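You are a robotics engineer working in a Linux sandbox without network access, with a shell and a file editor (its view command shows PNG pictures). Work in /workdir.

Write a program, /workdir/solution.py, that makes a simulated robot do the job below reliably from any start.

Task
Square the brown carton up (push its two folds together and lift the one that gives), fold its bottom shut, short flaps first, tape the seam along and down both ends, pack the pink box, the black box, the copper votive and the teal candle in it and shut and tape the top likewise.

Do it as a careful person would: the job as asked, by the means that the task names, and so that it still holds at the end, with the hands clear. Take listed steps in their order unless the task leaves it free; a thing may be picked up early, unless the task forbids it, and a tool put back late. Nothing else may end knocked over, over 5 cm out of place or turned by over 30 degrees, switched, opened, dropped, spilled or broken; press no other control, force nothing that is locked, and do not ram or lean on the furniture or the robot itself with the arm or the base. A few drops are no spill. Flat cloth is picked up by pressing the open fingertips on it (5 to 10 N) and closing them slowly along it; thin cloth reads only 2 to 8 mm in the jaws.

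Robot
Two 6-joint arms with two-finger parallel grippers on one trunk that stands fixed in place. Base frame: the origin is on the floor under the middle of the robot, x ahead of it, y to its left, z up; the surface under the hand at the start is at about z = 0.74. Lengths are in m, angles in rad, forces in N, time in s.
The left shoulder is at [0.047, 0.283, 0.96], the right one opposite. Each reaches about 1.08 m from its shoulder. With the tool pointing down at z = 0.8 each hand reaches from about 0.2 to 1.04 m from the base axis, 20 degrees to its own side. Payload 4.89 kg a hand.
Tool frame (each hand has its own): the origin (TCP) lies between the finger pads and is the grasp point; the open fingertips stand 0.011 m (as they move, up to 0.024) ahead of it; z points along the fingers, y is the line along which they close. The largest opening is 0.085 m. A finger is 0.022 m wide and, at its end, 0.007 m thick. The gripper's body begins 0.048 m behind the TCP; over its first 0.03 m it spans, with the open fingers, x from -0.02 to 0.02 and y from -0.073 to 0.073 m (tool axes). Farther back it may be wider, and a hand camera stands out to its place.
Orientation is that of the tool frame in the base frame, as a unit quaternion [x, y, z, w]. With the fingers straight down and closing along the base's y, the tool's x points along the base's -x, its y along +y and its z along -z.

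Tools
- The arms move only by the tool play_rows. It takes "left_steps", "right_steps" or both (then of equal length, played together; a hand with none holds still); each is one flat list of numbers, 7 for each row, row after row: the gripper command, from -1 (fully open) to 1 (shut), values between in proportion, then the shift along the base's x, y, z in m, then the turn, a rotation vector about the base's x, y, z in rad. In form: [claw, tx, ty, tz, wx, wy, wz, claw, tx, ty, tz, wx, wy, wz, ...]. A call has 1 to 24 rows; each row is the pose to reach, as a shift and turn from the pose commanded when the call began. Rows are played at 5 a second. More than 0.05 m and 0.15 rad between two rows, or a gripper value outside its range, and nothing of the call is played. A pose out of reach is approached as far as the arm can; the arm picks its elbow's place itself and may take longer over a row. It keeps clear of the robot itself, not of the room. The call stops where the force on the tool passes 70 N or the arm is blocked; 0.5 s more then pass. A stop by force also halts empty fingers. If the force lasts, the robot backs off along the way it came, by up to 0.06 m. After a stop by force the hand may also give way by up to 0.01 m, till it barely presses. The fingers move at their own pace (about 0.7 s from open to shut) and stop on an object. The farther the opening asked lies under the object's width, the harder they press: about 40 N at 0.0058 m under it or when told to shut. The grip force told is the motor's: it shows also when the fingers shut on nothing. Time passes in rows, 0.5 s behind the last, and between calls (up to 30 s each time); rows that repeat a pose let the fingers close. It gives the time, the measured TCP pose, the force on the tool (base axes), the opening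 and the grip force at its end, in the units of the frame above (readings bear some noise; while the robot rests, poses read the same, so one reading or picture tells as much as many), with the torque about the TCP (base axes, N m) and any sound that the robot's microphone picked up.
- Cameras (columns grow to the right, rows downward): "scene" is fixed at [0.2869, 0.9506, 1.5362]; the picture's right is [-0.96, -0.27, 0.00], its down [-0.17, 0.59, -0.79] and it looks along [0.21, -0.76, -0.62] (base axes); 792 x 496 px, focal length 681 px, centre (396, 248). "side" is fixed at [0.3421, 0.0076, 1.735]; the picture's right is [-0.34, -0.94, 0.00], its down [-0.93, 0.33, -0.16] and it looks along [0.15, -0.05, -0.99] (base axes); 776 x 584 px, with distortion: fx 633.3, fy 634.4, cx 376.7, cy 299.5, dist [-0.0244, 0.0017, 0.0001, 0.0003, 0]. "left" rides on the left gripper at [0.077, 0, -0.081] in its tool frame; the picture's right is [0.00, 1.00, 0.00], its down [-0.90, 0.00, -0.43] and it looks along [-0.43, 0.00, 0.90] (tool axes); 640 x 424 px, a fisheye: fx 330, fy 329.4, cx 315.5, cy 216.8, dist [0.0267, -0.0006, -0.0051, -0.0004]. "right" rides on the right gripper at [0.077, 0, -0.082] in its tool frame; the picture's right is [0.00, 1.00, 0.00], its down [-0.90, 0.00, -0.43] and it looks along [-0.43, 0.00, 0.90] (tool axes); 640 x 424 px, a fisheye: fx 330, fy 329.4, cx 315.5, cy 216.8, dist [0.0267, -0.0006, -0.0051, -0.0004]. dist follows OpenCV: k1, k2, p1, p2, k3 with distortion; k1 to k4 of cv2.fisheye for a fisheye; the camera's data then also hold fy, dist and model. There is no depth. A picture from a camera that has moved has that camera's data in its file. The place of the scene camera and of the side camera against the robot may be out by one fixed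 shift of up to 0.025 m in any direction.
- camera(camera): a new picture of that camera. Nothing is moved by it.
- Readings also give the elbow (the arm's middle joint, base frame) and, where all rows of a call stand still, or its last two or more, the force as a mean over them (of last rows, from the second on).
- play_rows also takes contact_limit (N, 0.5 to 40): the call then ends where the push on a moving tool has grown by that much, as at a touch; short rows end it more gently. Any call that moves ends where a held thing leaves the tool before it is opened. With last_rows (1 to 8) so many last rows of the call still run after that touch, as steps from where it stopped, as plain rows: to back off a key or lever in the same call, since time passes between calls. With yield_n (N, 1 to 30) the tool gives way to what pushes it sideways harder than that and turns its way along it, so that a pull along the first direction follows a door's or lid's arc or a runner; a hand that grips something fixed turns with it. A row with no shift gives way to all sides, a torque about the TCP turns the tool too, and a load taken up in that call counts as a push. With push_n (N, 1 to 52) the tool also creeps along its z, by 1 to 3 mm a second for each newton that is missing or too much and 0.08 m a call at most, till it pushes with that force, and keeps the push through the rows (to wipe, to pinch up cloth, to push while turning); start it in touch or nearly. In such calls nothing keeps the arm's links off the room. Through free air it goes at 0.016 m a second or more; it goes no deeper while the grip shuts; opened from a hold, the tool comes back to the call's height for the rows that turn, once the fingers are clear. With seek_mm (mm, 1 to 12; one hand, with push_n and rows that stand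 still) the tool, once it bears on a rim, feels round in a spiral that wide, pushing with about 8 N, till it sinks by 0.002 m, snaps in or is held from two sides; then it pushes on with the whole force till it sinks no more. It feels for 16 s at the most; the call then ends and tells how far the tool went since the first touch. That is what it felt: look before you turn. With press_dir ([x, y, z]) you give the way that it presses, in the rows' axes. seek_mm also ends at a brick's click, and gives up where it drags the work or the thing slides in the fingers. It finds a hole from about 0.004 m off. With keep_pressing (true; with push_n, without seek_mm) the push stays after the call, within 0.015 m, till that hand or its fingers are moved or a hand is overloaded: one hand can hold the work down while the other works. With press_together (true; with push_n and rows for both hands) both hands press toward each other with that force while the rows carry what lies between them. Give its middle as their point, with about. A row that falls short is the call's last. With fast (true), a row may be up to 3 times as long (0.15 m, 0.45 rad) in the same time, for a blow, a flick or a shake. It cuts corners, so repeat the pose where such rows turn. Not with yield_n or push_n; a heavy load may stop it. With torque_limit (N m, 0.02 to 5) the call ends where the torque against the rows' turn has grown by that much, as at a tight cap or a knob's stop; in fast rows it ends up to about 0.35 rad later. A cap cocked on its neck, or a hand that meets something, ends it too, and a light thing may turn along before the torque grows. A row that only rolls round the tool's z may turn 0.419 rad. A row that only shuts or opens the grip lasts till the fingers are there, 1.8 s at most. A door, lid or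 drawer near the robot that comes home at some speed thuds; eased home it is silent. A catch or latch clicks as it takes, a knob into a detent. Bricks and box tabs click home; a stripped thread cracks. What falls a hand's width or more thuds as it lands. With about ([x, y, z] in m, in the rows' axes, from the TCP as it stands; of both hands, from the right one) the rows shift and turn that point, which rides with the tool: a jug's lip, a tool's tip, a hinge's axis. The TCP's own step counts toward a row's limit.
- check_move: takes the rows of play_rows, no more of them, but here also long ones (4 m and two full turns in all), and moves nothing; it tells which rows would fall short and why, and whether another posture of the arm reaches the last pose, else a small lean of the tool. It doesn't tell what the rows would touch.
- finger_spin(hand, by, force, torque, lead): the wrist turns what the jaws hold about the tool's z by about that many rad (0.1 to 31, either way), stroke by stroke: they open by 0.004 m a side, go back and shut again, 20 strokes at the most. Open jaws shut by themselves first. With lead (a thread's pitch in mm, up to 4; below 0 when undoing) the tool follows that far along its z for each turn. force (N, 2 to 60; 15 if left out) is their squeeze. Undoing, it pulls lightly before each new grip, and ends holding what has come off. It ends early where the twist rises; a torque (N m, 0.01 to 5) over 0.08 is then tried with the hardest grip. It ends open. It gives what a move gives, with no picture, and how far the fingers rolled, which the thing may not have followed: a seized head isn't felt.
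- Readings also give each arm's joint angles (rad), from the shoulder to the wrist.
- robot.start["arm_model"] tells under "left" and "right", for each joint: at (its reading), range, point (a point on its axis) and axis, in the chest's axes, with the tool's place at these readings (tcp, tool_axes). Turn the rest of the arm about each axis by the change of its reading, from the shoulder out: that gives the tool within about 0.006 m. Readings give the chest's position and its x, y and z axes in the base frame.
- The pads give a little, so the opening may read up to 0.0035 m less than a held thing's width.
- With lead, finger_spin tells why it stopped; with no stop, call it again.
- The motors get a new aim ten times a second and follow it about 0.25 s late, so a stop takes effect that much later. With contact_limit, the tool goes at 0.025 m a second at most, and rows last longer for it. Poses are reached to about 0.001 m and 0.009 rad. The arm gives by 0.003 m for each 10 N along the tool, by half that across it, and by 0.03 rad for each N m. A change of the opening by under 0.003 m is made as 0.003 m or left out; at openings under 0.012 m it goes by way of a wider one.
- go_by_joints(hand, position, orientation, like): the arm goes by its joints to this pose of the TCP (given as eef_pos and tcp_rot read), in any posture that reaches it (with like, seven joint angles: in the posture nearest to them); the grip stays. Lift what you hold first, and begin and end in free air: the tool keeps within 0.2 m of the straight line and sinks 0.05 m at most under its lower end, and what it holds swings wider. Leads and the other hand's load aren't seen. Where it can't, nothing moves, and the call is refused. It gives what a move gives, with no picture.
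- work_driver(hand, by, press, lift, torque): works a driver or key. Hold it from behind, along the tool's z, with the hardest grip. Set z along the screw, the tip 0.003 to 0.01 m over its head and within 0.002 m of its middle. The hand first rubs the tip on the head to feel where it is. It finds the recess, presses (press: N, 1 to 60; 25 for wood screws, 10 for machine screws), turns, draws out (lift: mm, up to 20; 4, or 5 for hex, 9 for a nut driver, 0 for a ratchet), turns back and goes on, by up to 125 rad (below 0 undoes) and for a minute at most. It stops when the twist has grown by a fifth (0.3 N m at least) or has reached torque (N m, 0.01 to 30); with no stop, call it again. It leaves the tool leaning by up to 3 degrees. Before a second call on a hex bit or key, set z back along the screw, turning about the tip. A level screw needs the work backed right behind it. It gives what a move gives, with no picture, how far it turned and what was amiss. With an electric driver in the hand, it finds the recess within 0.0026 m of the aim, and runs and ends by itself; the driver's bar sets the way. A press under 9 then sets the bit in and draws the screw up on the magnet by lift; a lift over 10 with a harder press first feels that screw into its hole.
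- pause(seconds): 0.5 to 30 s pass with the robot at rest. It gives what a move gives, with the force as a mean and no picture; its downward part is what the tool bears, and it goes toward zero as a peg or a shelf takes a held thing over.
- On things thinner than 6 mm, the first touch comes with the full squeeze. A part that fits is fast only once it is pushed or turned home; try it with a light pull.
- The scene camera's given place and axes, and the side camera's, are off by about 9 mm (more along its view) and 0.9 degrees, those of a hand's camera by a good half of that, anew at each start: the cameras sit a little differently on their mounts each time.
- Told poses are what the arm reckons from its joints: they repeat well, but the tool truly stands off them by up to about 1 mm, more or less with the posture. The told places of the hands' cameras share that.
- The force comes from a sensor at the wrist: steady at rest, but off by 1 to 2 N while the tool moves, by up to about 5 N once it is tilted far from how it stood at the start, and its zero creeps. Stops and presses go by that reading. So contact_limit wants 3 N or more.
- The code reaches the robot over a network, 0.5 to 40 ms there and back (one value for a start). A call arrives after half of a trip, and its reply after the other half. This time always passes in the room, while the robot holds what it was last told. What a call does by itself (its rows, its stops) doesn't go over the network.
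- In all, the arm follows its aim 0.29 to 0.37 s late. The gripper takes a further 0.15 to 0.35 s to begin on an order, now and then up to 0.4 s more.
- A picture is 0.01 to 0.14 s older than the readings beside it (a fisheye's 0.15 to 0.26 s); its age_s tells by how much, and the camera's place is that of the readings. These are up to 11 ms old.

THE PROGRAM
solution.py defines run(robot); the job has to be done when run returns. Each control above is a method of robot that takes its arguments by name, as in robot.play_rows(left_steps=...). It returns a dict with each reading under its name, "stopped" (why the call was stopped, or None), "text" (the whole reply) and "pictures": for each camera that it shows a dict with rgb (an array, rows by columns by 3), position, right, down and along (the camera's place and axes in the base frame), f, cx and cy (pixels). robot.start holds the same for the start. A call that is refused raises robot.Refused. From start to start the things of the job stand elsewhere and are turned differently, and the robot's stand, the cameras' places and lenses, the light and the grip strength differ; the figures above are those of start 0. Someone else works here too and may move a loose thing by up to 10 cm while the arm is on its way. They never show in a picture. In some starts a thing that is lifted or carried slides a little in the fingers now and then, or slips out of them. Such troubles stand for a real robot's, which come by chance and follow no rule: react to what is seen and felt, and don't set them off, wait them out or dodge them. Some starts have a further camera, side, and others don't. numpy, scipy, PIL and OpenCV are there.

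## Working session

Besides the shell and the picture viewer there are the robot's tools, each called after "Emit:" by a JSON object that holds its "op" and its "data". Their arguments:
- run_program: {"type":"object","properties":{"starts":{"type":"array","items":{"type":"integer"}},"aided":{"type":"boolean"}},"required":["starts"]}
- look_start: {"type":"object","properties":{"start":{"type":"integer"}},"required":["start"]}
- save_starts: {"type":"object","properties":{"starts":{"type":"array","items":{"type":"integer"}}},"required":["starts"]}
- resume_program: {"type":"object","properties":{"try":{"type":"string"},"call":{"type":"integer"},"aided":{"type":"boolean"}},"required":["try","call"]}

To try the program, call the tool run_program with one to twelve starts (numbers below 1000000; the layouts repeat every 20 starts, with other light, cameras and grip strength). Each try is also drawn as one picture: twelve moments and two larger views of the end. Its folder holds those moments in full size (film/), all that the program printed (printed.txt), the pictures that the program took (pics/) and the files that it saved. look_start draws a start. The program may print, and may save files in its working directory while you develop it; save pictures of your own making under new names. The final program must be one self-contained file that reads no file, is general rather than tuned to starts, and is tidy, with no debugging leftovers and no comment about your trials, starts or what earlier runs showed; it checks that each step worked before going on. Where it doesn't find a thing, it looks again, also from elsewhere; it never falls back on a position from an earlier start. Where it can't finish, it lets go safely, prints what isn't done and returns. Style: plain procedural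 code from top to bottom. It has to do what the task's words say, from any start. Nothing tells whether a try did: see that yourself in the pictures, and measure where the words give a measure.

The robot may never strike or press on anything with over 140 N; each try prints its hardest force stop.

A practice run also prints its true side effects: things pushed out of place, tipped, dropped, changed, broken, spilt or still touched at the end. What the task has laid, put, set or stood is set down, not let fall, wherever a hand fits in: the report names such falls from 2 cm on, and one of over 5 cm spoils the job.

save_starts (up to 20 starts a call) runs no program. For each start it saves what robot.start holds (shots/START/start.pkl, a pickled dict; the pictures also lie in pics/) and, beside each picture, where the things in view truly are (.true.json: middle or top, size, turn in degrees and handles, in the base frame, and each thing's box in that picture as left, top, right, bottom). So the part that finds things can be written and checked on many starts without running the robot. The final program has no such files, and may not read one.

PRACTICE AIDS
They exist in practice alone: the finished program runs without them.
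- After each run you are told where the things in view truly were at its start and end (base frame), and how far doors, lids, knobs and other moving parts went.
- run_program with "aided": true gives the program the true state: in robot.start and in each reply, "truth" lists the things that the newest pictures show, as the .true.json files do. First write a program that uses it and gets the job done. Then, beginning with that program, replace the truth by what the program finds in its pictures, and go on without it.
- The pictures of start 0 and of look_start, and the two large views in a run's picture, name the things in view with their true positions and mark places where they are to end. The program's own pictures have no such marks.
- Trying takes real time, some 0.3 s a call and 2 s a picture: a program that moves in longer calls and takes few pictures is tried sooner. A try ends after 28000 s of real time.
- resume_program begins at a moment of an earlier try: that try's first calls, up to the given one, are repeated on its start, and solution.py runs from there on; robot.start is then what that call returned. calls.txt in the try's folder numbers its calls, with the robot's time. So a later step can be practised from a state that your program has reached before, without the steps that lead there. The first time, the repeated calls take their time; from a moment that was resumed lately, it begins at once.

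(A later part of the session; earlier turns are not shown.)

```bash
cd /workdir && ls && cat lib.py && cat flaps.py && cat gun.py && cat mk
```

```text
__pycache__
cam.py
e1.py
flaps.py
gun.py
kin.py
lay.py
lib.py
mk
mont.py
off.py
pics
runs
shots
solution.py
start0
summ.py
t1.py
v
import numpy as np, cv2, pickle, os
from scipy.spatial.transform import Rotation as Rot
A=lambda *v: np.array(v[0] if len(v)==1 else v,float)
X,Y,Z=np.eye(3)
rad=np.radians
HANDS=('left','right')
LOG=[]
M={}
S={'cmd':{},'at':{},'grip':{'left':-1.,'right':-1.}}
def unit(v): return A(v)/np.linalg.norm(v)
def pose(p,R=np.eye(3)):
    T=np.eye(4); T[:3,:3]=R; T[:3,3]=p; return T
def rot(axis,deg): return Rot.from_rotvec(unit(axis)*rad(deg)).as_matrix()
def tool(p,z,x=None,y=None):
    z=unit(z)
    if x is None: x=np.cross(y,z)
    x=unit(A(x)-z*(A(x)@z))
    return pose(p,np.c_[x,np.cross(z,x),z])
def shift(*d): return pose(A(*d))
def about(p,axis,deg):
    R=rot(axis,deg); return pose(A(p)-R@A(p),R)
inv=np.linalg.inv
def claw(w): return float(np.clip(1-2*w/0.085,-1,1))
def ahead(w): return np.sqrt(.057**2-(w/2-.005)**2)-.0325
def note(r,sync=False):
    if 'left_eef_pos' in r:
        S['r']=r
        for h in HANDS:
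            S['at'][h]=pose(r[h+'_eef_pos'],Rot.from_quat(r[h+'_tcp_rot']).as_matrix())
            if sync is True or (sync and h in sync): S['cmd'][h]=S['at'][h].copy()
    return r
def begin(robot):
    S['robot']=robot; note(robot.start,True)
    for h in HANDS:
        S['grip'][h]=1. if robot.start[h+'_finger_force']>5 else claw(robot.start[h+'_opening'])
    t=robot.start.get('time')
    for e in LOG:
        if e['t']<=t+1e-6: S['cmd'].update(e['cmd']); S['grip'].update(e['grip']); M.clear(); M.update(e['M'])
    LOG[:]=[e for e in LOG if e['t']<=t+1e-6]
def keep():
    import copy
    LOG.append(copy.deepcopy({'t':S['r']['time'],'cmd':S['cmd'],'grip':S['grip'],'M':M})); pickle.dump(LOG,open('state.pkl','wb'))
def mark(n):
    keep(); print('== %s t=%.1f'%(n,S['r']['time']))
def delta(T0,T1): return T1[:3,3]-T0[:3,3],Rot.from_matrix(T1[:3,:3]@T0[:3,:3].T).as_rotvec()
def blend(T0,T1,s):
    d,w=delta(T0,T1); return pose(T0[:3,3]+s*d,Rot.from_rotvec(s*w).as_matrix()@T0[:3,:3])
def go(left=None,right=None,step=0.04,turn=0.14,lg=None,rg=None,hold=0,**kw):
    paths={h:([p] if isinstance(p,np.ndarray) else list(p)) for h,p in(('left',left),('right',right)) if p is not None}
    for h,g in(('left',lg),('right',rg)):
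        if g is not None:
            S['grip'][h]=claw(g); paths.setdefault(h,[S['cmd'][h]])
    m=max(map(len,paths.values()))
    paths={h:[S['cmd'][h]]+p+[p[-1]]*(m-len(p)) for h,p in paths.items()}
    rows={h:[] for h in paths}
    for i in range(m):
        n=max(1,max(int(np.ceil(max(np.linalg.norm(d)/step,np.linalg.norm(w)/turn)-1e-6)) for d,w in(delta(p[i],p[i+1]) for p in paths.values())))
        for h,p in paths.items(): rows[h]+=[blend(p[i],p[i+1],(k+1)/n) for k in range(n)]
    for h in rows: rows[h]+=[rows[h][-1]]*hold
    a=0; N=len(rows[h])
    while a<N:
        per=-(-(N-a)//-(-(N-a)//24))
        args={h+'_steps':[float(v) for T in rows[h][a:a+per] for v in(S['grip'][h],*np.concatenate(delta(S['cmd'][h],T)))] for h in rows}
        r=S['robot'].play_rows(**args,**kw)
        for h in rows: S['cmd'][h]=rows[h][a:a+per][-1]
        note(r,list(rows) if r['stopped'] or 'push_n' in kw or 'yield_n' in kw else [h for h in rows if h+' hand out of reach' in r['text']])
        if 'out of reach' in r['text']: print('  REACH',extra(r)[:200])
        keep()
        if r['stopped']:
            print('  stopped:',r['stopped'][:75])
            if 'held thing' in r['stopped'] and not M.get('holding'):
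                k=a+int(r['stopped'].split()[3])-1
                if k>=N-1 or True:
                    return go(**{h:rows[h][k:] for h in rows},step=max(step,.02)*1.2,turn=.149,**kw) if step<.041 else go(**{h:rows[h][k:] for h in rows},step=.049,turn=.149,**kw)
            break
        for h in rows:
            d,w=delta(S['cmd'][h],S['at'][h])
            if np.linalg.norm(d)>.016 or np.linalg.norm(w)>.08: print('  short',h,d.round(3),w.round(2),extra(r))
        a+=per
    return r
def snap(*cams):
    T={}
    for c in cams or ('scene',):
        r=S['robot'].camera(camera=c)
        T.update({t['name'].replace('brown carton ',''):t for t in r.get('truth',{'things':[]})['things']} if isinstance(r.get('truth'),dict) else {t['name'].replace('brown carton ',''):t for t in r.get('truth',[])})
    S['T']=T
    c=T.get('brown carton',{})
    print('   truth',c.get('centre'),c.get('yaw'),c.get('tilt'),' '.join('%s=%d'%(''.join(w[0] for w in n.split()),t['now']) for n,t in sorted(T.items()) if 'now' in t and 'lamp' not in n))
    return T
def look(cam,target,up):
    al=unit(A(target)-A(cam)); dn=-A(up); dn=unit(dn-al*(dn@al))
    R=np.c_[np.cross(dn,al),dn,al]@np.c_[[0,1,0],[-0.9024,0,-0.4309],[-0.4309,0,0.9024]].T
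    return pose(A(cam)-R@A(0.077,0,-0.081),Rot.from_matrix(R).as_matrix())
def tip(p,z,x=None,y=None,w=0.):
    return tool(A(p)-unit(z)*ahead(w),z,x,y)
def rep(tag='',hands=HANDS):
    r=S['r']
    print('%s %.0fs'%(tag,r['time']),*['%s%s F%s'%(h[0],np.round(A(r[h+'_eef_pos'])*1000).astype(int).tolist(),r[h+'_contact_force']) for h in hands],extra(r)[:150])
def extra(r):
    return ' | '.join(l for l in r['text'].split('\n') if not l.startswith(('left_','right_','time','chest','left joints','right joints','stopped in')))
def lean(deg,toward): return -Z*np.cos(rad(deg))-unit(toward)*np.sin(rad(deg))
def on_flap(side,half,top,a,r):
    return side*(half-r*np.sin(rad(a))+.002*np.cos(rad(a)))+Z*(top+r*np.cos(rad(a))+.002*np.sin(rad(a)))
def flap_poses(C,H):
    def Ls(a,r): return C@tip(on_flap(X,.107,H-.004,a,r)+.004*X+.004*Z,lean(35,X),x=Y)
    def Rs(a,r): return C@tip(on_flap(-X,.107,H-.004,a,r)+.0425*X-.005*Y,lean(0,-Y),x=Y*-1,w=.085)
    def Ll(a,r): return C@tip(on_flap(Y,.082,H,a,r)+.004*Y+.004*Z-.0*X,lean(35,Y),x=-X)
    def Rl(a,r): return C@tip(on_flap(-Y,.082,H,a,r)+.03*Y+.055*X,lean(10,X),x=X,w=.06)
    return Ls,Rs,Ll,Rl
ROLLER=A(.1415,-.0505,0)
def grip_on_gun(beta,side,x=-.05): return tool([x,-.018,0],[np.sin(rad(beta)),0,-np.cos(rad(beta))],x=side*X)
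def gun_at(C,p,psi):
    c,s=np.cos(rad(psi)),np.sin(rad(psi)); R=np.c_[[s,0,-c],[-c,0,-s],[0,1,0]]
    return C@pose(A(p)-R@ROLLER,R)
def gun_truth(g,cam='scene'):
    t=snap(cam).get('red tape gun')
    if t is None: print('   no gun'); return
    G=inv(S['at']['left']@inv(g)); c=G@A(*t['centre'],1); h=G@A(*t['handles'][0],1); d=(c-h)[:3]
    print('   gun off',(c[:3]*1000).round(),'twist %.1f lean %.1f'%(np.degrees(np.arctan2(d[2],d[0])),np.degrees(np.arctan2(d[1],d[0]))-10.8),'tq',S['r']['left_ft_torque'],S['r']['left_opening'])
#!/usr/bin/env python3
import sys,pickle,glob,re,subprocess,base64,zlib
a=sys.argv[1:]; files=[x for x in a if x.endswith('.py')]; rest=[x for x in a if not x.endswith('.py')]
s=open('lib.py').read()+''.join(open(f).read() for f in files)
if rest:
    d=glob.glob('runs/%03d_*'%int(rest[0]))[0]; t=float(rest[1]) if len(rest)>1 else 1e9
    L=[e for e in pickle.load(open(d+'/state.pkl','rb')) if e['t']<=t+.051][-1:]
    c=[l.split() for l in open(d+'/calls.txt')]; c=[x for x in c if float(x[1])<=L[0]['t']+.051 and x[3]!='camera'][-1]
    print('resume',d[5:],'call',c)
    s=s.replace('LOG=[]','import base64,zlib\nLOG=pickle.loads(zlib.decompress(base64.b64decode(%r)))'%base64.b64encode(zlib.compress(pickle.dumps(L))))
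open('solution.py','w').write(s); compile(s,'solution.py','exec'); subprocess.run('date')
```

```bash
cd /workdir && cat kin.py && cat cam.py && cat lay.py && cat e1.py && python3 lay.py
```

```text
def arm_setup(start):
    for h in HANDS:
        m=start['arm_model'][h]; k=[0,1,3,4,5,6]; o=A(start['chest position'])
        S['arm',h]=dict(at=A(m['at'])[k],lim=A(m['range'])[k],pt=A(m['point'])[k]+o,ax=A([unit(m['axis'][i]) for i in k]),T=pose(A(m['tcp'])+o,Rot.from_matrix(A(m['tool_axes']).T).as_matrix()))
def joints(h): return A(S['r'][h+'_joint angles'])[[0,1,3,4,5,6]]
def fk(h,q):
    m=S['arm',h]; R=np.eye(3); t=np.zeros(3); P=np.empty((6,3)); W=np.empty((6,3))
    for i in range(6):
        P[i]=R@m['pt'][i]+t; W[i]=R@m['ax'][i]
        Q=cv2.Rodrigues(W[i]*(q[i]-m['at'][i]))[0]; R=Q@R; t=Q@(t-P[i])+P[i]
    return pose(t,R)@m['T'],P,W
def ik(h,T,q):
    q=q.copy()
    for _ in range(25):
        F,P,W=fk(h,q); e=np.r_[T[:3,3]-F[:3,3],cv2.Rodrigues(T[:3,:3]@F[:3,:3].T)[0].ravel()*.3]
        if e@e<1e-8: return q
        J=np.r_[np.cross(W,F[:3,3]-P).T,W.T*.3]
        d=J.T@np.linalg.solve(J@J.T+1e-5*np.eye(6),e); q+=d/max(1,np.abs(d).max()/.4)
    return None
def balls(h,q):
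    F,P,W=fk(h,q); p=F[:3,3]; x,y,z=F[:3,:3].T; c=p-.242*z
    side=unit(P[4]-P[3]); up=P[2]+side*.131
    segs=[(P[1],up,.06),(up,P[2],.06),(P[2],P[3],.045),(P[3]-side*.03,P[4],.045),(P[4]-unit(c-P[4])*.03,c,.045),(c-.03*z,p-.1*z,.045),(p-.065*z-.045*y,p-.065*z+.045*y,.022),(p-.095*z+.08*x,p-.095*z+.05*x,.024)]
    return np.vstack([np.c_[np.linspace(a,b,n),np.full(n,r),np.full(n,i)] for i,(a,b,r) in enumerate(segs) for n in [int(np.linalg.norm(b-a)/r*1.5)+2]])
def gap(a,b):
    d=np.linalg.norm(a[:,None,:3]-b[None,:,:3],axis=2)-a[:,None,3]-b[None,:,3]; i,j=np.unravel_index(d.argmin(),d.shape)
    return d[i,j],int(a[i,4]),int(b[j,4])
def follow(h,path,q):
    T0=fk(h,q)[0]; Q=[]
    for T in path:
        d,w=delta(T0,T); n=int(max(np.linalg.norm(d)/.06,np.linalg.norm(w)/.25))+1
        for k in range(n):
            q=ik(h,blend(T0,T,(k+1)/n),q)
            if q is None: return None
        Q.append(q); T0=T
    return Q
def judge(h,q):
    b=balls(h,q); lim=S['arm',h]['lim']
    return 'q%s lim%d low%.3f self%.3f'%(np.degrees(q).round().astype(int).tolist(),np.degrees(np.minimum(q-lim[:,0],lim[:,1]-q).min()),(b[:,2]-b[:,3])[b[:,4]>=2].min()-.74,min(gap(b[b[:,4]==0],b[b[:,4]>=3])[0],gap(b[b[:,4]==2],b[b[:,4]>=5])[0]))
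import numpy as np, json, cv2
A=np.array
def load(f):
    c=json.load(open(f.replace('.png','.json'))); c={k:(A(v) if isinstance(v,list) else v) for k,v in c.items()}
    c['rgb']=cv2.imread(f)[:,:,::-1].copy(); return c
def project(c,P):
    P=np.asarray(P,float)-c['position']
    x,y,z=P@c['right'],P@c['down'],P@c['along']
    k=c.get('dist')
    if c.get('model')=='fisheye':
        r=np.hypot(x,y)+1e-12; t=np.arctan2(r,z); t2=t*t
        s=t*(1+t2*(k[0]+t2*(k[1]+t2*(k[2]+t2*k[3]))))/r
        a,b=x*s,y*s
    else:
        a,b=x/z,y/z
        if k is not None:
            r2=a*a+b*b; s=1+r2*(k[0]+r2*(k[1]+r2*k[4]))
            a,b=a*s+2*k[2]*a*b+k[3]*(r2+2*a*a),b*s+k[2]*(r2+2*b*b)+2*k[3]*a*b
    return np.stack([c['cx']+c['f']*a,c['cy']+c.get('fy',c['f'])*b],-1)
def rays(c,uv):
    uv=np.asarray(uv,float); a=(uv[...,0]-c['cx'])/c['f']; b=(uv[...,1]-c['cy'])/c.get('fy',c['f'])
    k=c.get('dist')
    if c.get('model')=='fisheye':
        d=np.hypot(a,b)+1e-12; t=d.copy()
        for _ in range(8):
            t2=t*t; t=d/(1+t2*(k[0]+t2*(k[1]+t2*(k[2]+t2*k[3]))))
        x,y,z=a/d*np.sin(t),b/d*np.sin(t),np.cos(t)
    else:
        x,y=a,b
        if k is not None:
            for _ in range(8):
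                r2=x*x+y*y; s=1+r2*(k[0]+r2*(k[1]+r2*k[4])); x,y=a/s,b/s
        z=np.ones_like(x)
    v=x[...,None]*c['right']+y[...,None]*c['down']+z[...,None]*c['along']
    return v/np.linalg.norm(v,axis=-1,keepdims=True)
def ortho(c,o,ex,ey,xr,yr,res):
    xs=np.arange(*xr,res); ys=np.arange(*yr,res)[::-1]
    P=A(o)+xs[None,:,None]*A(ex)+ys[:,None,None]*A(ey)
    uv=project(c,P).astype(np.float32)
    return cv2.remap(c['rgb'],uv[...,0],uv[...,1],cv2.INTER_CUBIC)
def grid(im,xr,yr,res,step=0.01):
    im=im.copy()
    for x in np.arange(np.ceil(xr[0]/step)*step,xr[1],step):
        u=int(round((x-xr[0])/res)); o=im.copy(); cv2.line(o,(u,0),(u,im.shape[0]),(0,255,255),1); im=cv2.addWeighted(im,.75,o,.25,0)
        if round(x/step)%2==0: cv2.putText(im,'%d'%round(x*1000),(u+2,12),0,.4,(255,255,0),1)
    for y in np.arange(np.ceil(yr[0]/step)*step,yr[1],step):
        v=im.shape[0]-1-int(round((y-yr[0])/res)); o=im.copy(); cv2.line(o,(0,v),(im.shape[1],v),(0,255,255),1); im=cv2.addWeighted(im,.75,o,.25,0)
        if round(y/step)%2==0: cv2.putText(im,'%d'%round(y*1000),(2,v-2),0,.4,(255,255,0),1)
    return im
import json,glob,numpy as np
def lay(s):
    T={}
    for f in sorted(glob.glob(f'shots/{s}/pics/*.true.json')+glob.glob(f'shots/{s}/*.true.json')):
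        j=json.load(open(f)); j=j['things'] if isinstance(j,dict) else j
        T.update({t['name']:t for t in j})
    return T
if __name__=='__main__':
  for s in range(20):
    T=lay(s); o='%2d'%s
    for n,k in(('brown carton','C'),('red tape gun','G'),('carton leaflet','Lf'),('pink box','P'),('black box','B'),('copper votive','V'),('teal candle','T')):
        t=next((v for m,v in T.items() if m==n or (k=='G' and 'gun' in m)),None)
        if t:
            c=np.array(t['centre']); y=t['yaw']
            if k=='C': y=(y+90+180)%360-180; c=c-.08*np.array([-np.sin(np.radians(y)),np.cos(np.radians(y)),0])
            if k=='Lf': y=(y+90+180)%360-180
            o+=' %s(%.2f,%.2f%s)'%(k,c[0],c[1],',%d'%y if k in('C','G','Lf') else '')
        else: o+=' %s?'%k
    print(o,[m for m in T if not m.startswith('brown') and m not in('red tape gun','carton leaflet','pink box','black box','copper votive','teal candle')])
up=lambda d: shift(0,0,d)
def pack(C,name,p,yaw,h,w,place,depth,leanx):
    sx,sy=np.sign(place)
    tipz=h-depth
    hold=tip([0,0,tipz],lean(leanx,X),x=X,w=w)
    P=C@shift(place[0],place[1],.008)@pose([0,0,0],rot(Y,-4*sx)@rot(Z,-90*sy))
    want=np.degrees(np.arctan2(P[1,0],P[0,0]))%360
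    yaw=want if yaw is None else min((yaw%360,(yaw+180)%360),key=lambda a:abs(a-190))
    O=pose([*p,.74],rot(Z,yaw))
    mid=lambda T: tool((T[:3,3]+S['cmd']['right'][:3,3])/2,-Z,x=-X)
    go(right=[mid(up(.25)@O@hold),up(.25)@O@hold],rg=w+.022); go(right=up(.08)@O@hold,hold=2); snap('right'); go(right=O@hold,step=.025)
    go(rg=w-.002,hold=3); print(name,S['r']['right_opening'],S['r']['right_finger_force']); M['holding']=1
    go(right=up(.23)@O@hold,hold=2); rep('lifted',['right']); 
    go(right=[mid(up(.23)@P@hold),up(.22)@P@hold],hold=2); snap('right'); go(right=up(.012)@P@hold,step=.025); rep('low',['right'])
    go(right=up(-.01)@P@hold,contact_limit=4); rep('down',['right']); M['holding']=0
    go(rg=w+.008,hold=2); go(right=S['cmd']['right']@shift(0,0,-.06),step=.02); go(right=up(.17)@S['cmd']['right'],hold=2); t=snap('right'); print(t.get(name),(inv(C)@A(*t[name]['centre'],1))[:3].round(3) if name in t else '')
def run(robot):
    begin(robot)
    C=pose([.5155,.084,.74],rot(Z,33.5))
    go(tool([.45,.45,1.1],-Z,x=-X),tool([.5,-.15,1.1],-Z,x=-X))
    pack(C,'pink box',(.465,-.274),117,.046,.048,(.035,.029),.028,0)
    pack(C,'black box',(.645,-.255),0,.034,.045,(-.035,-.033),.026,0)
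    pack(C,'copper votive',(.512,-.15),None,.062,.05,(.035,-.048),.024,8)
    pack(C,'teal candle',(.559,-.283),None,.066,.048,(-.035,.045),.02,8)
    mark('packed')
 0 C(0.55,0.08,0) G(0.55,0.37,10) Lf(0.88,0.08,0) P(0.47,-0.27) B(0.65,-0.26) V(0.51,-0.15) T(0.56,-0.28) []
 1 C(0.60,0.17,-10) G(0.61,0.48,10) Lf(0.90,0.22,-2) P(0.55,-0.09) B(0.68,-0.14) V(0.75,-0.01) T(0.43,-0.13) ['video lamp switch']
 2 C(0.51,0.16,14) G(0.47,0.45,3) Lf(0.82,0.02,2) P(0.40,-0.12) B(0.61,-0.04) V(0.31,-0.08) T(0.31,-0.25) []
 3 C(0.76,0.09,-16) G? Lf? P(0.73,-0.27) B(0.56,-0.13) V(0.56,0.08) T(0.47,0.05) ['video lamp switch']
 4 C(0.38,0.07,27) G(0.44,0.42,11) Lf(0.74,0.01,-1) P(0.25,-0.20) B(0.57,-0.19) V(0.43,-0.25) T(0.35,-0.24) ['video lamp switch']
 5 C(0.49,0.18,0) G(0.50,0.47,10) Lf? P(0.61,-0.09) B(0.47,-0.05) V(0.50,-0.14) T(0.41,-0.19) ['video lamp switch']
 6 C(0.49,0.07,8) G(0.46,0.50,-2) Lf(0.76,0.27,-5) P(0.30,-0.07) B(0.71,-0.16) V(0.47,-0.17) T(0.39,-0.17) ['video lamp']
 7 C(0.53,0.09,8) G(0.53,0.44,17) Lf(0.84,0.17,-9) P(0.69,-0.16) B(0.52,-0.20) V(0.38,-0.11) T(0.54,-0.12) ['video lamp switch']
 8 C(0.45,0.13,0) G(0.45,0.42,10) Lf? P(0.53,-0.11) B(0.52,-0.21) V(0.29,-0.19) T(0.64,-0.17) ['video lamp switch']
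 9 C(0.70,0.03,-41) G(0.87,0.25,-45) Lf(0.74,-0.26,-49) P(0.45,-0.23) B(0.36,-0.17) V(0.42,-0.07) T(0.38,0.08) []
10 C(0.45,0.23,-4) G(0.44,0.55,13) Lf(0.76,0.26,7) P(0.52,-0.01) B(0.65,-0.02) V(0.47,-0.11) T(0.39,-0.04) ['video lamp switch']
11 C(0.37,0.24,10) G(0.46,0.55,12) Lf(0.79,0.20,9) P(0.54,0.00) B(0.46,-0.08) V(0.71,-0.12) T(0.34,-0.12) []
12 C(0.50,0.18,24) G(0.61,0.55,8) Lf? P(0.63,-0.01) B(0.76,0.01) V(0.46,-0.09) T(0.61,-0.11) []
13 C(0.42,0.13,-8) G(0.52,0.42,-1) Lf(0.81,0.15,-5) P(0.36,-0.14) B(0.46,-0.17) V(0.28,-0.10) T(0.65,-0.05) ['video lamp switch']
14 C(0.62,0.06,-45) G(0.83,0.27,-35) Lf(0.86,-0.18,-45) P(0.57,-0.21) B(0.49,-0.14) V(0.32,-0.07) T(0.36,0.04) []
15 C(0.40,0.15,-1) G(0.52,0.46,17) Lf(0.79,0.09,10) P(0.58,-0.09) B(0.69,-0.20) V(0.32,-0.10) T(0.37,-0.25) []
16 C(0.33,0.07,2) G(0.41,0.38,9) Lf(0.71,0.17,7) P(0.38,-0.14) B(0.62,-0.20) V(0.27,-0.18) T(0.41,-0.25) ['video lamp switch']
17 C(0.57,0.10,1) G(0.55,0.40,5) Lf(0.85,-0.01,-2) P(0.57,-0.15) B(0.55,-0.25) V(0.40,-0.10) T(0.37,-0.26) ['video lamp switch']
18 C(0.47,0.08,21) G(0.55,0.40,-13) Lf(0.83,0.03,8) P(0.47,-0.17) B(0.59,-0.23) V(0.34,-0.19) T(0.39,-0.28) ['video lamp switch']
19 C(0.43,0.12,-14) G(0.43,0.43,1) Lf(0.74,0.15,8) P(0.32,-0.22) B(0.38,-0.11) V(0.47,-0.11) T(0.55,-0.14) []
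```

```bash
cd /workdir && for r in 010 011 014; do echo "#### $r"; awk '/^def extra/{f=1;getline;next} f' runs/${r}_start0/solution.py | cut -c1-260; done; ls runs; nproc; free -g
```

```text
#### 010
def run(robot):
    begin(robot)
    x=0.545; w=0.05
    def E(y,z,t,s):
        T=tool([x,y,z],[0,s*np.sin(rad(t)),-np.cos(rad(t))],x=[0,1,0]); return T@shift(-s*.011,0,-.021)
    go(E(.29,.95,6,-1),E(.05,.95,0,1),lg=w,rg=w)
    go(right=E(.05,.77,0,1))
    go(right=E(.05,.7505,0,1),step=.01); rep('touch r')
    go(right=E(.07,.7505,0,1),step=.005); rep('slid')
    go(right=E(.07,.78,0,1))
    T=snap('side')
    yl=T['brown carton']['centre'][1]+.105; yr=yl-.37; x=T['brown carton']['centre'][0]
    go(E(yl+.006,.78,6,-1),E(yr-.003,.78,6,1))
    go(E(yl+.006,.7433,6,-1),E(yr-.003,.749,6,1),step=.02)
    def both(th,F,r=.16,tl=6,tr=6):
        c,s=np.cos(rad(th)),np.sin(rad(th))
        sl=.16*(1-np.cos(rad(min(th,90))))
        HL=A(yl-sl,.7433); H=A(yl-sl-.21,.7433); HR=H+A(-.16*c,.16*s); u=unit(HL-HR)*F*.00035
        if r<.16: HR=HR+(.16-r)*A(np.sin(rad(6)),-1) if th<84 else H+A(-r*c,r*s)
        return E(*(HL-[u[0],0]),tl,-1),E(*(HR+u),tr,1)
    go(*both(2,25),step=.003); rep('push')
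    def arc(a,b,F0,F1,r0=.16,r1=.16,left=True):
        n=int(abs(b-a)/4)+1
        P=[both(a+(b-a)*k/n,F0+(F1-F0)*k/n,r0+(r1-r0)*k/n,tl=np.interp(a+(b-a)*k/n,[45,100],[6,30])) for k in range(1,n+1)]
        go([p[0] for p in P] if left else None,[p[1] for p in P],hold=3,step=.015); rep('a%d'%b); snap('side')
    arc(2,14,25,25); arc(14,30,25,2); mark('open')
    arc(30,45,2,0,.16,.145); arc(45,70,0,0,.145,.145); arc(70,100,0,0,.145,.145); snap('scene'); mark('100')
    go(left=shift(0,.04,0)@S['cmd']['left']); go(left=shift(0,.1,.2)@S['cmd']['left']); snap('side')
    arc(100,120,0,0,.145,.145,False); arc(120,145,0,0,.145,.145,False); snap('scene')
    arc(145,110,0,0,.145,.145,False); arc(110,70,0,0,.145,.145,False); snap('scene')
#### 011
def run(robot):
    begin(robot)
    c=A(.549,.023,.824)
    z=A(1,0,-1)
    G={h:tool(c+[-.112,s*.107,0],z,x=[-1,0,-1]) for h,s in(('left',1),('right',-1))}
    go(right=shift(0,-.02,0)@S['cmd']['right']); go(right=shift(0,0,.08)@S['cmd']['right'])
    back=shift(0,0,-.07)
    go(shift(0,0,.1)@G['left']@back,shift(0,0,.1)@G['right']@back,lg=.03,rg=.03)
    go(G['left']@back,G['right']@back); snap('left','right','side'); mark('before')
    go(G['left'],G['right'],step=.02); rep('at')
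    go(lg=0,rg=0,hold=2); rep('shut'); print(S['r']['left_opening'],S['r']['right_opening']); M['holding']=1
    up=shift(0,0,.1)
    go(up@G['left'],up@G['right'],hold=4); rep('lifted'); snap('scene')
    Ws=[shift(-.03*k,.06*k,.1)@about(c,Z,-60*k)@about(c,Y,90*k) for k in np.linspace(0,1,16)[1:]]
    go([W@G['left'] for W in Ws],[W@G['right'] for W in Ws],hold=4); rep('turned'); snap('scene')
    W=shift(0,0,-.1+.049)@Ws[-1]
    go(W@G['left'],W@G['right'],step=.02,hold=3); rep('down'); snap('scene'); mark('down')
    M['holding']=0
    go(lg=.03,rg=.03,hold=2); go(S['cmd']['left']@back,S['cmd']['right']@back); snap('scene','side','left','right'); print(S['T'])
#### 014
def lean(deg,toward): return -Z*np.cos(rad(deg))-unit(toward)*np.sin(rad(deg))
def on_flap(side,half,top,a,r):
    return side*(half-r*np.sin(rad(a))+.002*np.cos(rad(a)))+Z*(top+r*np.cos(rad(a))+.002*np.sin(rad(a)))
def flap_poses(C,H):
    def Ls(a,r): return C@tip(on_flap(X,.107,H-.004,a,r)+.004*X+.004*Z,lean(35,X),x=Y)
    def Rs(a,r): return C@tip(on_flap(-X,.107,H-.004,a,r)+.0425*X-.005*Y,lean(0,-Y),x=Y*-1,w=.085)
    def Ll(a,r): return C@tip(on_flap(Y,.082,H,a,r)+.004*Y+.004*Z-.0*X,lean(35,Y),x=-X)
    def Rl(a,r): return C@tip(on_flap(-Y,.082,H,a,r)+.03*Y+.055*X,lean(10,X),x=X,w=.06)
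    return Ls,Rs,Ll,Rl
def run(robot):
    begin(robot)
    C=pose([.5185,.081,.74],rot(Z,30.3)); H=.182
    def Ll(a,r): return C@tip(on_flap(Y,.082,H,a,r)+.005*Y+.004*Z-.045*X,lean(45,Y),x=Y)
    def Rl(a,r): return C@tip(on_flap(-Y,.082,H,a,r)+.03*Y*np.cos(rad(a))+.033*Y*np.sin(rad(a))+.06*X+.004*Z,lean(20,X),x=-X,w=.06)
    def Rs(h): return C@tip([0,-.017,H+h],lean(10,-Y),x=Y,w=.085)
    o=lambda d: shift(C[:3,:3]@A(0,d,0))
    up=lambda d: shift(0,0,d)
    go(up(.06)@S['cmd']['left'],up(.06)@S['cmd']['right'])
    go(up(.09)@o(.06)@Ll(0,.07)); go(o(.02)@Ll(0,.07),Rs(.1),rg=.085); go(right=Rs(.06)); snap('scene','side')
    go(right=Rs(-.002),step=.02,hold=2); rep('Rs'); snap('scene'); mark('held')
    for a0,a1,r0,r1 in((0,15,.07,.07),(15,35,.07,.07),(35,60,.07,.06),(60,90,.06,.045)):
        r=go([Ll(a,r) for a,r in zip(np.linspace(a0,a1,4),np.linspace(r0,r1,4))],hold=3); rep('a%d'%a1); snap('scene')
        if r['stopped'] or np.linalg.norm(r['left_contact_force'])>30: return
    go(up(-.003)@S['cmd']['left'],hold=2); rep('press'); snap('side'); mark('left')
    go(right=Rs(.11)); snap('scene'); rep('out')
    go(right=up(.06)@o(-.02)@Rl(0,.07),rg=.06); go(right=o(-.02)@Rl(0,.07)); snap('scene'); rep('R')
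    for a0,a1,r0,r1 in((0,15,.07,.07),(15,35,.07,.07),(35,60,.07,.06),(60,90,.06,.05)):
        r=go(right=[Rl(a,r) for a,r in zip(np.linspace(a0,a1,4),np.linspace(r0,r1,4))],hold=3); rep('a%d'%a1); snap('scene')
        if r['stopped'] or np.linalg.norm(r['right_contact_force'])>30: return
    go(right=up(-.004)@S['cmd']['right'],hold=2); rep('press');
    go(up(.1)@o(.05)@S['cmd']['left'],hold=2); rep('end'); snap('scene','side','right'); mark('end')
002_start0
003_start0
004_start0
005_start0
006_start0
007_start0
008_start0
009_start0
010_start0
011_start0
012_start0
013_start0
014_start0
015_start0
016_start0
017_start0
018_start0
019_start0
020_start0
021_start0
2
               total        used        free      shared  buff/cache   available
Mem:               3           0           3           0           0           3
Swap:              0           0           0
```

```bash
cd /workdir && for r in 012 016 017 018 019 020; do echo "#### $r"; awk '/^def (run|tumble|up)|^up=/{f=1} f' runs/${r}_start0/solution.py | cut -c1-260; done
```

```text
#### 012
def run(robot):
    begin(robot)
    C=pose([.5185,.081,.74],rot(Z,30.3)); H=.182
    def Ls(a,r): return C@tip(on_flap(X,.107,H-.004,a,r)+.004*X+.004*Z,lean(25,X),x=Y)
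    def Rs(a,r): return C@tip(on_flap(-X,.107,H-.004,a,r)-.004*X+.004*Z,lean(25,-X),x=Y)
    go(shift(0,0,.03)@S['cmd']['left'],shift(0,0,.03)@S['cmd']['right'])
    o=lambda s,d: shift(C[:3,:3]@A(s*d,0,0))
    go(shift(0,0,.09)@o(1,.02)@Ls(0,.065),shift(0,0,.09)@o(-1,.02)@Rs(0,.065),lg=0,rg=0)
    go(o(1,.02)@Ls(0,.065),o(-1,.02)@Rs(0,.065),hold=2); rep('0'); snap('scene'); mark('ready')
    for a0,a1,r in((0,15,.065),(15,30,.065),(30,60,.055),(60,90,.04)):
        As=np.linspace(a0,a1,4)
        go([Ls(a,r) for a in As],[Rs(a,r) for a in As],hold=3); rep('a%d'%a1); snap('scene')
    go(shift(0,0,.09)@S['cmd']['left'],shift(0,0,.09)@S['cmd']['right'],hold=2); rep('free'); snap('scene')
    robot.pause(seconds=10); snap('scene')
    go(Ls(90,.04),Rs(90,.04)); 
    for a1 in (110,130,150):
        As=np.linspace(90,a1,4)
        go([Ls(a,.04) for a in As],[Rs(a,.04) for a in As],hold=3); rep('a%d'%a1); snap('scene')
        go([Ls(90,.04),shift(0,0,.09)@Ls(90,.04)],[Rs(90,.04),shift(0,0,.09)@Rs(90,.04)],hold=2); rep('free'); snap('scene')
        go(Ls(90,.04),Rs(90,.04))
#### 016
def run(robot):
    begin(robot)
    C=pose([.518,.087,.74],rot(Z,33)); H=.182
    g=grip_on_gun(25,-1,-.052)
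    T=shift(0,0,.03)@S['cmd']['left']
    gun_truth(g)
    for a in (20,45,0,-20,0):
        go(T@pose([0,0,0],rot(Y,a)),hold=2); print(a); gun_truth(g); robot.pause(seconds=3); gun_truth(g)
    go(gun_at(C,[-.15,0,.135],15)@g,hold=2); rep('pre'); gun_truth(g); mark('pre')
    for x in (-.125,-.121,-.117,-.113):
        go(gun_at(C,[x,0,.135],15)@g,hold=2); rep('x%.3f'%x); gun_truth(g)
    mark('touch')
    for z in (.145,.16,.175):
        go(gun_at(C,[x,0,z],15)@g,step=.005,hold=2); rep('z%.3f'%z); gun_truth(g)
    snap('side'); print(list(S['T']))
#### 017
def run(robot):
    begin(robot)
    C=pose([.519,.087,.74],rot(Z,33)); H=.182
    g=grip_on_gun(25,-1,-.054)
    R=S['cmd']['right']
    go(right=shift(0,0,.025)@R,hold=2); go(right=shift(0,0,-.003)@R,hold=2); rep('R'); snap('scene')
    go(gun_at(C,[-.15,0,.135],15)@g,hold=2); rep('pre'); gun_truth(g); mark('pre')
    for x in (-.121,-.114):
        go(gun_at(C,[x,0,.135],15)@g,step=.005,hold=2); rep('x%.3f'%x)
    mark('touch')
    for z in (.16,.184):
        go(gun_at(C,[x,0,z],15)@g,step=.005,hold=2); rep('z%.3f'%z)
    gun_truth(g); mark('edge')
    for p in ((-.113,.192),(-.106,.195),(-.095,.194),(-.07,.194),(-.045,.194)):
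        go(gun_at(C,[p[0],0,p[1]],15)@g,step=.005,hold=2); rep(str(p))
    gun_truth(g); snap('side','right'); print(list(S['T'])); mark('top')
#### 018
def run(robot):
    begin(robot)
    C=pose([.519,.087,.74],rot(Z,33)); H=.182
    g=grip_on_gun(25,-1,-.054)
    for p in ((-.116,.194,12),(-.111,.2,8),(-.1,.2,4),(-.097,.197,0),(-.094,.195,0),(-.07,.195,-3),(-.04,.195,-5)):
        go(gun_at(C,[p[0],0,p[1]],p[2])@g,step=.005,hold=2); rep(str(p))
    gun_truth(g); mark('top')
    R=S['cmd']['right']
    go(right=shift(0,0,.04)@R,hold=2); rep('Rup'); snap('scene')
    def Rh(h): return C@tip([-.02,-.06,H+h],lean(40,-Y),x=-X)
    go(right=[C@shift(0,-.12,.04)@inv(C)@S['cmd']['right'],Rh(.03)],rg=0); go(right=Rh(.005),step=.01,hold=2); rep('Rh'); mark('hop')
    for p in ((0,.195,-10),(.05,.195,-15),(.1,.195,-20)):
        go(gun_at(C,[p[0],0,p[1]],p[2])@g,step=.008,hold=2); rep(str(p))
    gun_truth(g); snap('side','right'); mark('end')
#### 019
def run(robot):
    begin(robot)
    C=pose([.519,.087,.74],rot(Z,33)); H=.182
    g=grip_on_gun(25,-1,-.054)
    def Rh(h): return C@tip([-.02,-.06,H+h],lean(40,-Y),x=-X)
    go(right=Rh(.0),step=.01,hold=2); rep('Rh')
    for p in ((-.04,.1925,-5),(.02,.1925,-5),(.06,.1925,-20),(.09,.1925,-50),(.105,.1925,-50),(.116,.192,-50),(.121,.184,-50),(.118,.176,-50),(.115,.17,-50),(.115,.15,-50),(.115,.13,-50)):
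        go(gun_at(C,[p[0],0,p[1]],p[2])@g,step=.008,hold=2); rep(str(p))
    gun_truth(g); mark('leg')
    for a in (-45,-40,-35,-30,-25):
        go(gun_at(C,[.115+(a>-40)*(a+40)*.0005,0,.13],a)@g,step=.008,hold=2); rep(str(a))
    for d in (.01,.02,.03,.04,.06):
        go(gun_at(C,[.122+d,0,.13+d],a)@g,step=.008,hold=2); rep(str(d))
    go(gun_at(C,[.1,.2,.3],0)@g,Rh(.1)); mark('away'); snap('scene','side')
    w=lambda *p: (C@A(*p,1))[:3]
    go(right=look(w(-.24,-.1,.32),w(-.1,0,.15),w(-1,0,0)-w(0,0,0))); snap('right')
    go(right=look(w(.2,-.1,.35),w(.1,0,.15),w(-1,0,0)-w(0,0,0))); snap('right')
#### 020
def tumble(C,p,drop,w=.06):
    G={}
    for h,s in(('left',1),('right',-1)):
        z=A(.5,-s*.707,-.5); T=tip(A(p)+[0,s*.0838,0],z,x=-s*Y,w=w); G[h]=T@shift(-.011,0,0)
    def both(W,out=0,up=0): return [C@shift(0,s*out,up)@W@G[h] for h,s in(('left',1),('right',-1))]
    I=np.eye(4)
    go(*both(I,.04,.15),lg=w,rg=w); go(*both(I,.02)); go(*both(I,-.002),step=.006,hold=2); rep('squeeze'); snap('scene')
    go(*both(I,-.002,.06),step=.02,hold=2); rep('lift')
    Ws=[shift(0,0,.06+k*drop[1])@shift(k*drop[0],0,0)@about(p,Y,90*k) for k in np.linspace(0,1,13)[1:]]
    P=[both(W,-.002) for W in Ws]
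    go([q[0] for q in P],[q[1] for q in P],hold=2); rep('turned'); snap('scene')
    go(*both(Ws[-1],-.002,-.059),step=.015,hold=2); rep('down'); snap('scene')
    go(*both(Ws[-1],.03,-.059),step=.01); go(*both(Ws[-1],.05,.1)); snap('scene')
def run(robot):
    begin(robot)
    C=pose([.518,.085,.74],rot(Z,33)); H=.182
    G0=pose([.549,.374,.769],rot(Z,10)); g=grip_on_gun(25,-1,-.052)
    up=lambda d: shift(0,0,d)
    go(up(.25)@G0@g); go(up(.07)@G0@g,hold=2); gun_truth(g); go(up(.001)@G0@g,step=.015,hold=2); rep('down'); gun_truth(g); M['holding']=0
    go(lg=.06,hold=2); go(G0@g@shift(0,0,-.07)); go(up(.25)@G0@g); mark('gun back')
    w=lambda *p: (C@A(*p,1))[:3]
    go(look(w(.24,.1,.32),w(.1,0,.15),w(-1,0,0)-w(0,0,0)),hold=2); snap('left')
    tumble(C,[0,0,.13],(.037,.1087-.13)); mark('A')
    tumble(C,[.025,0,.1087],(-.025,.068-.1087)); mark('B'); snap('side')
```

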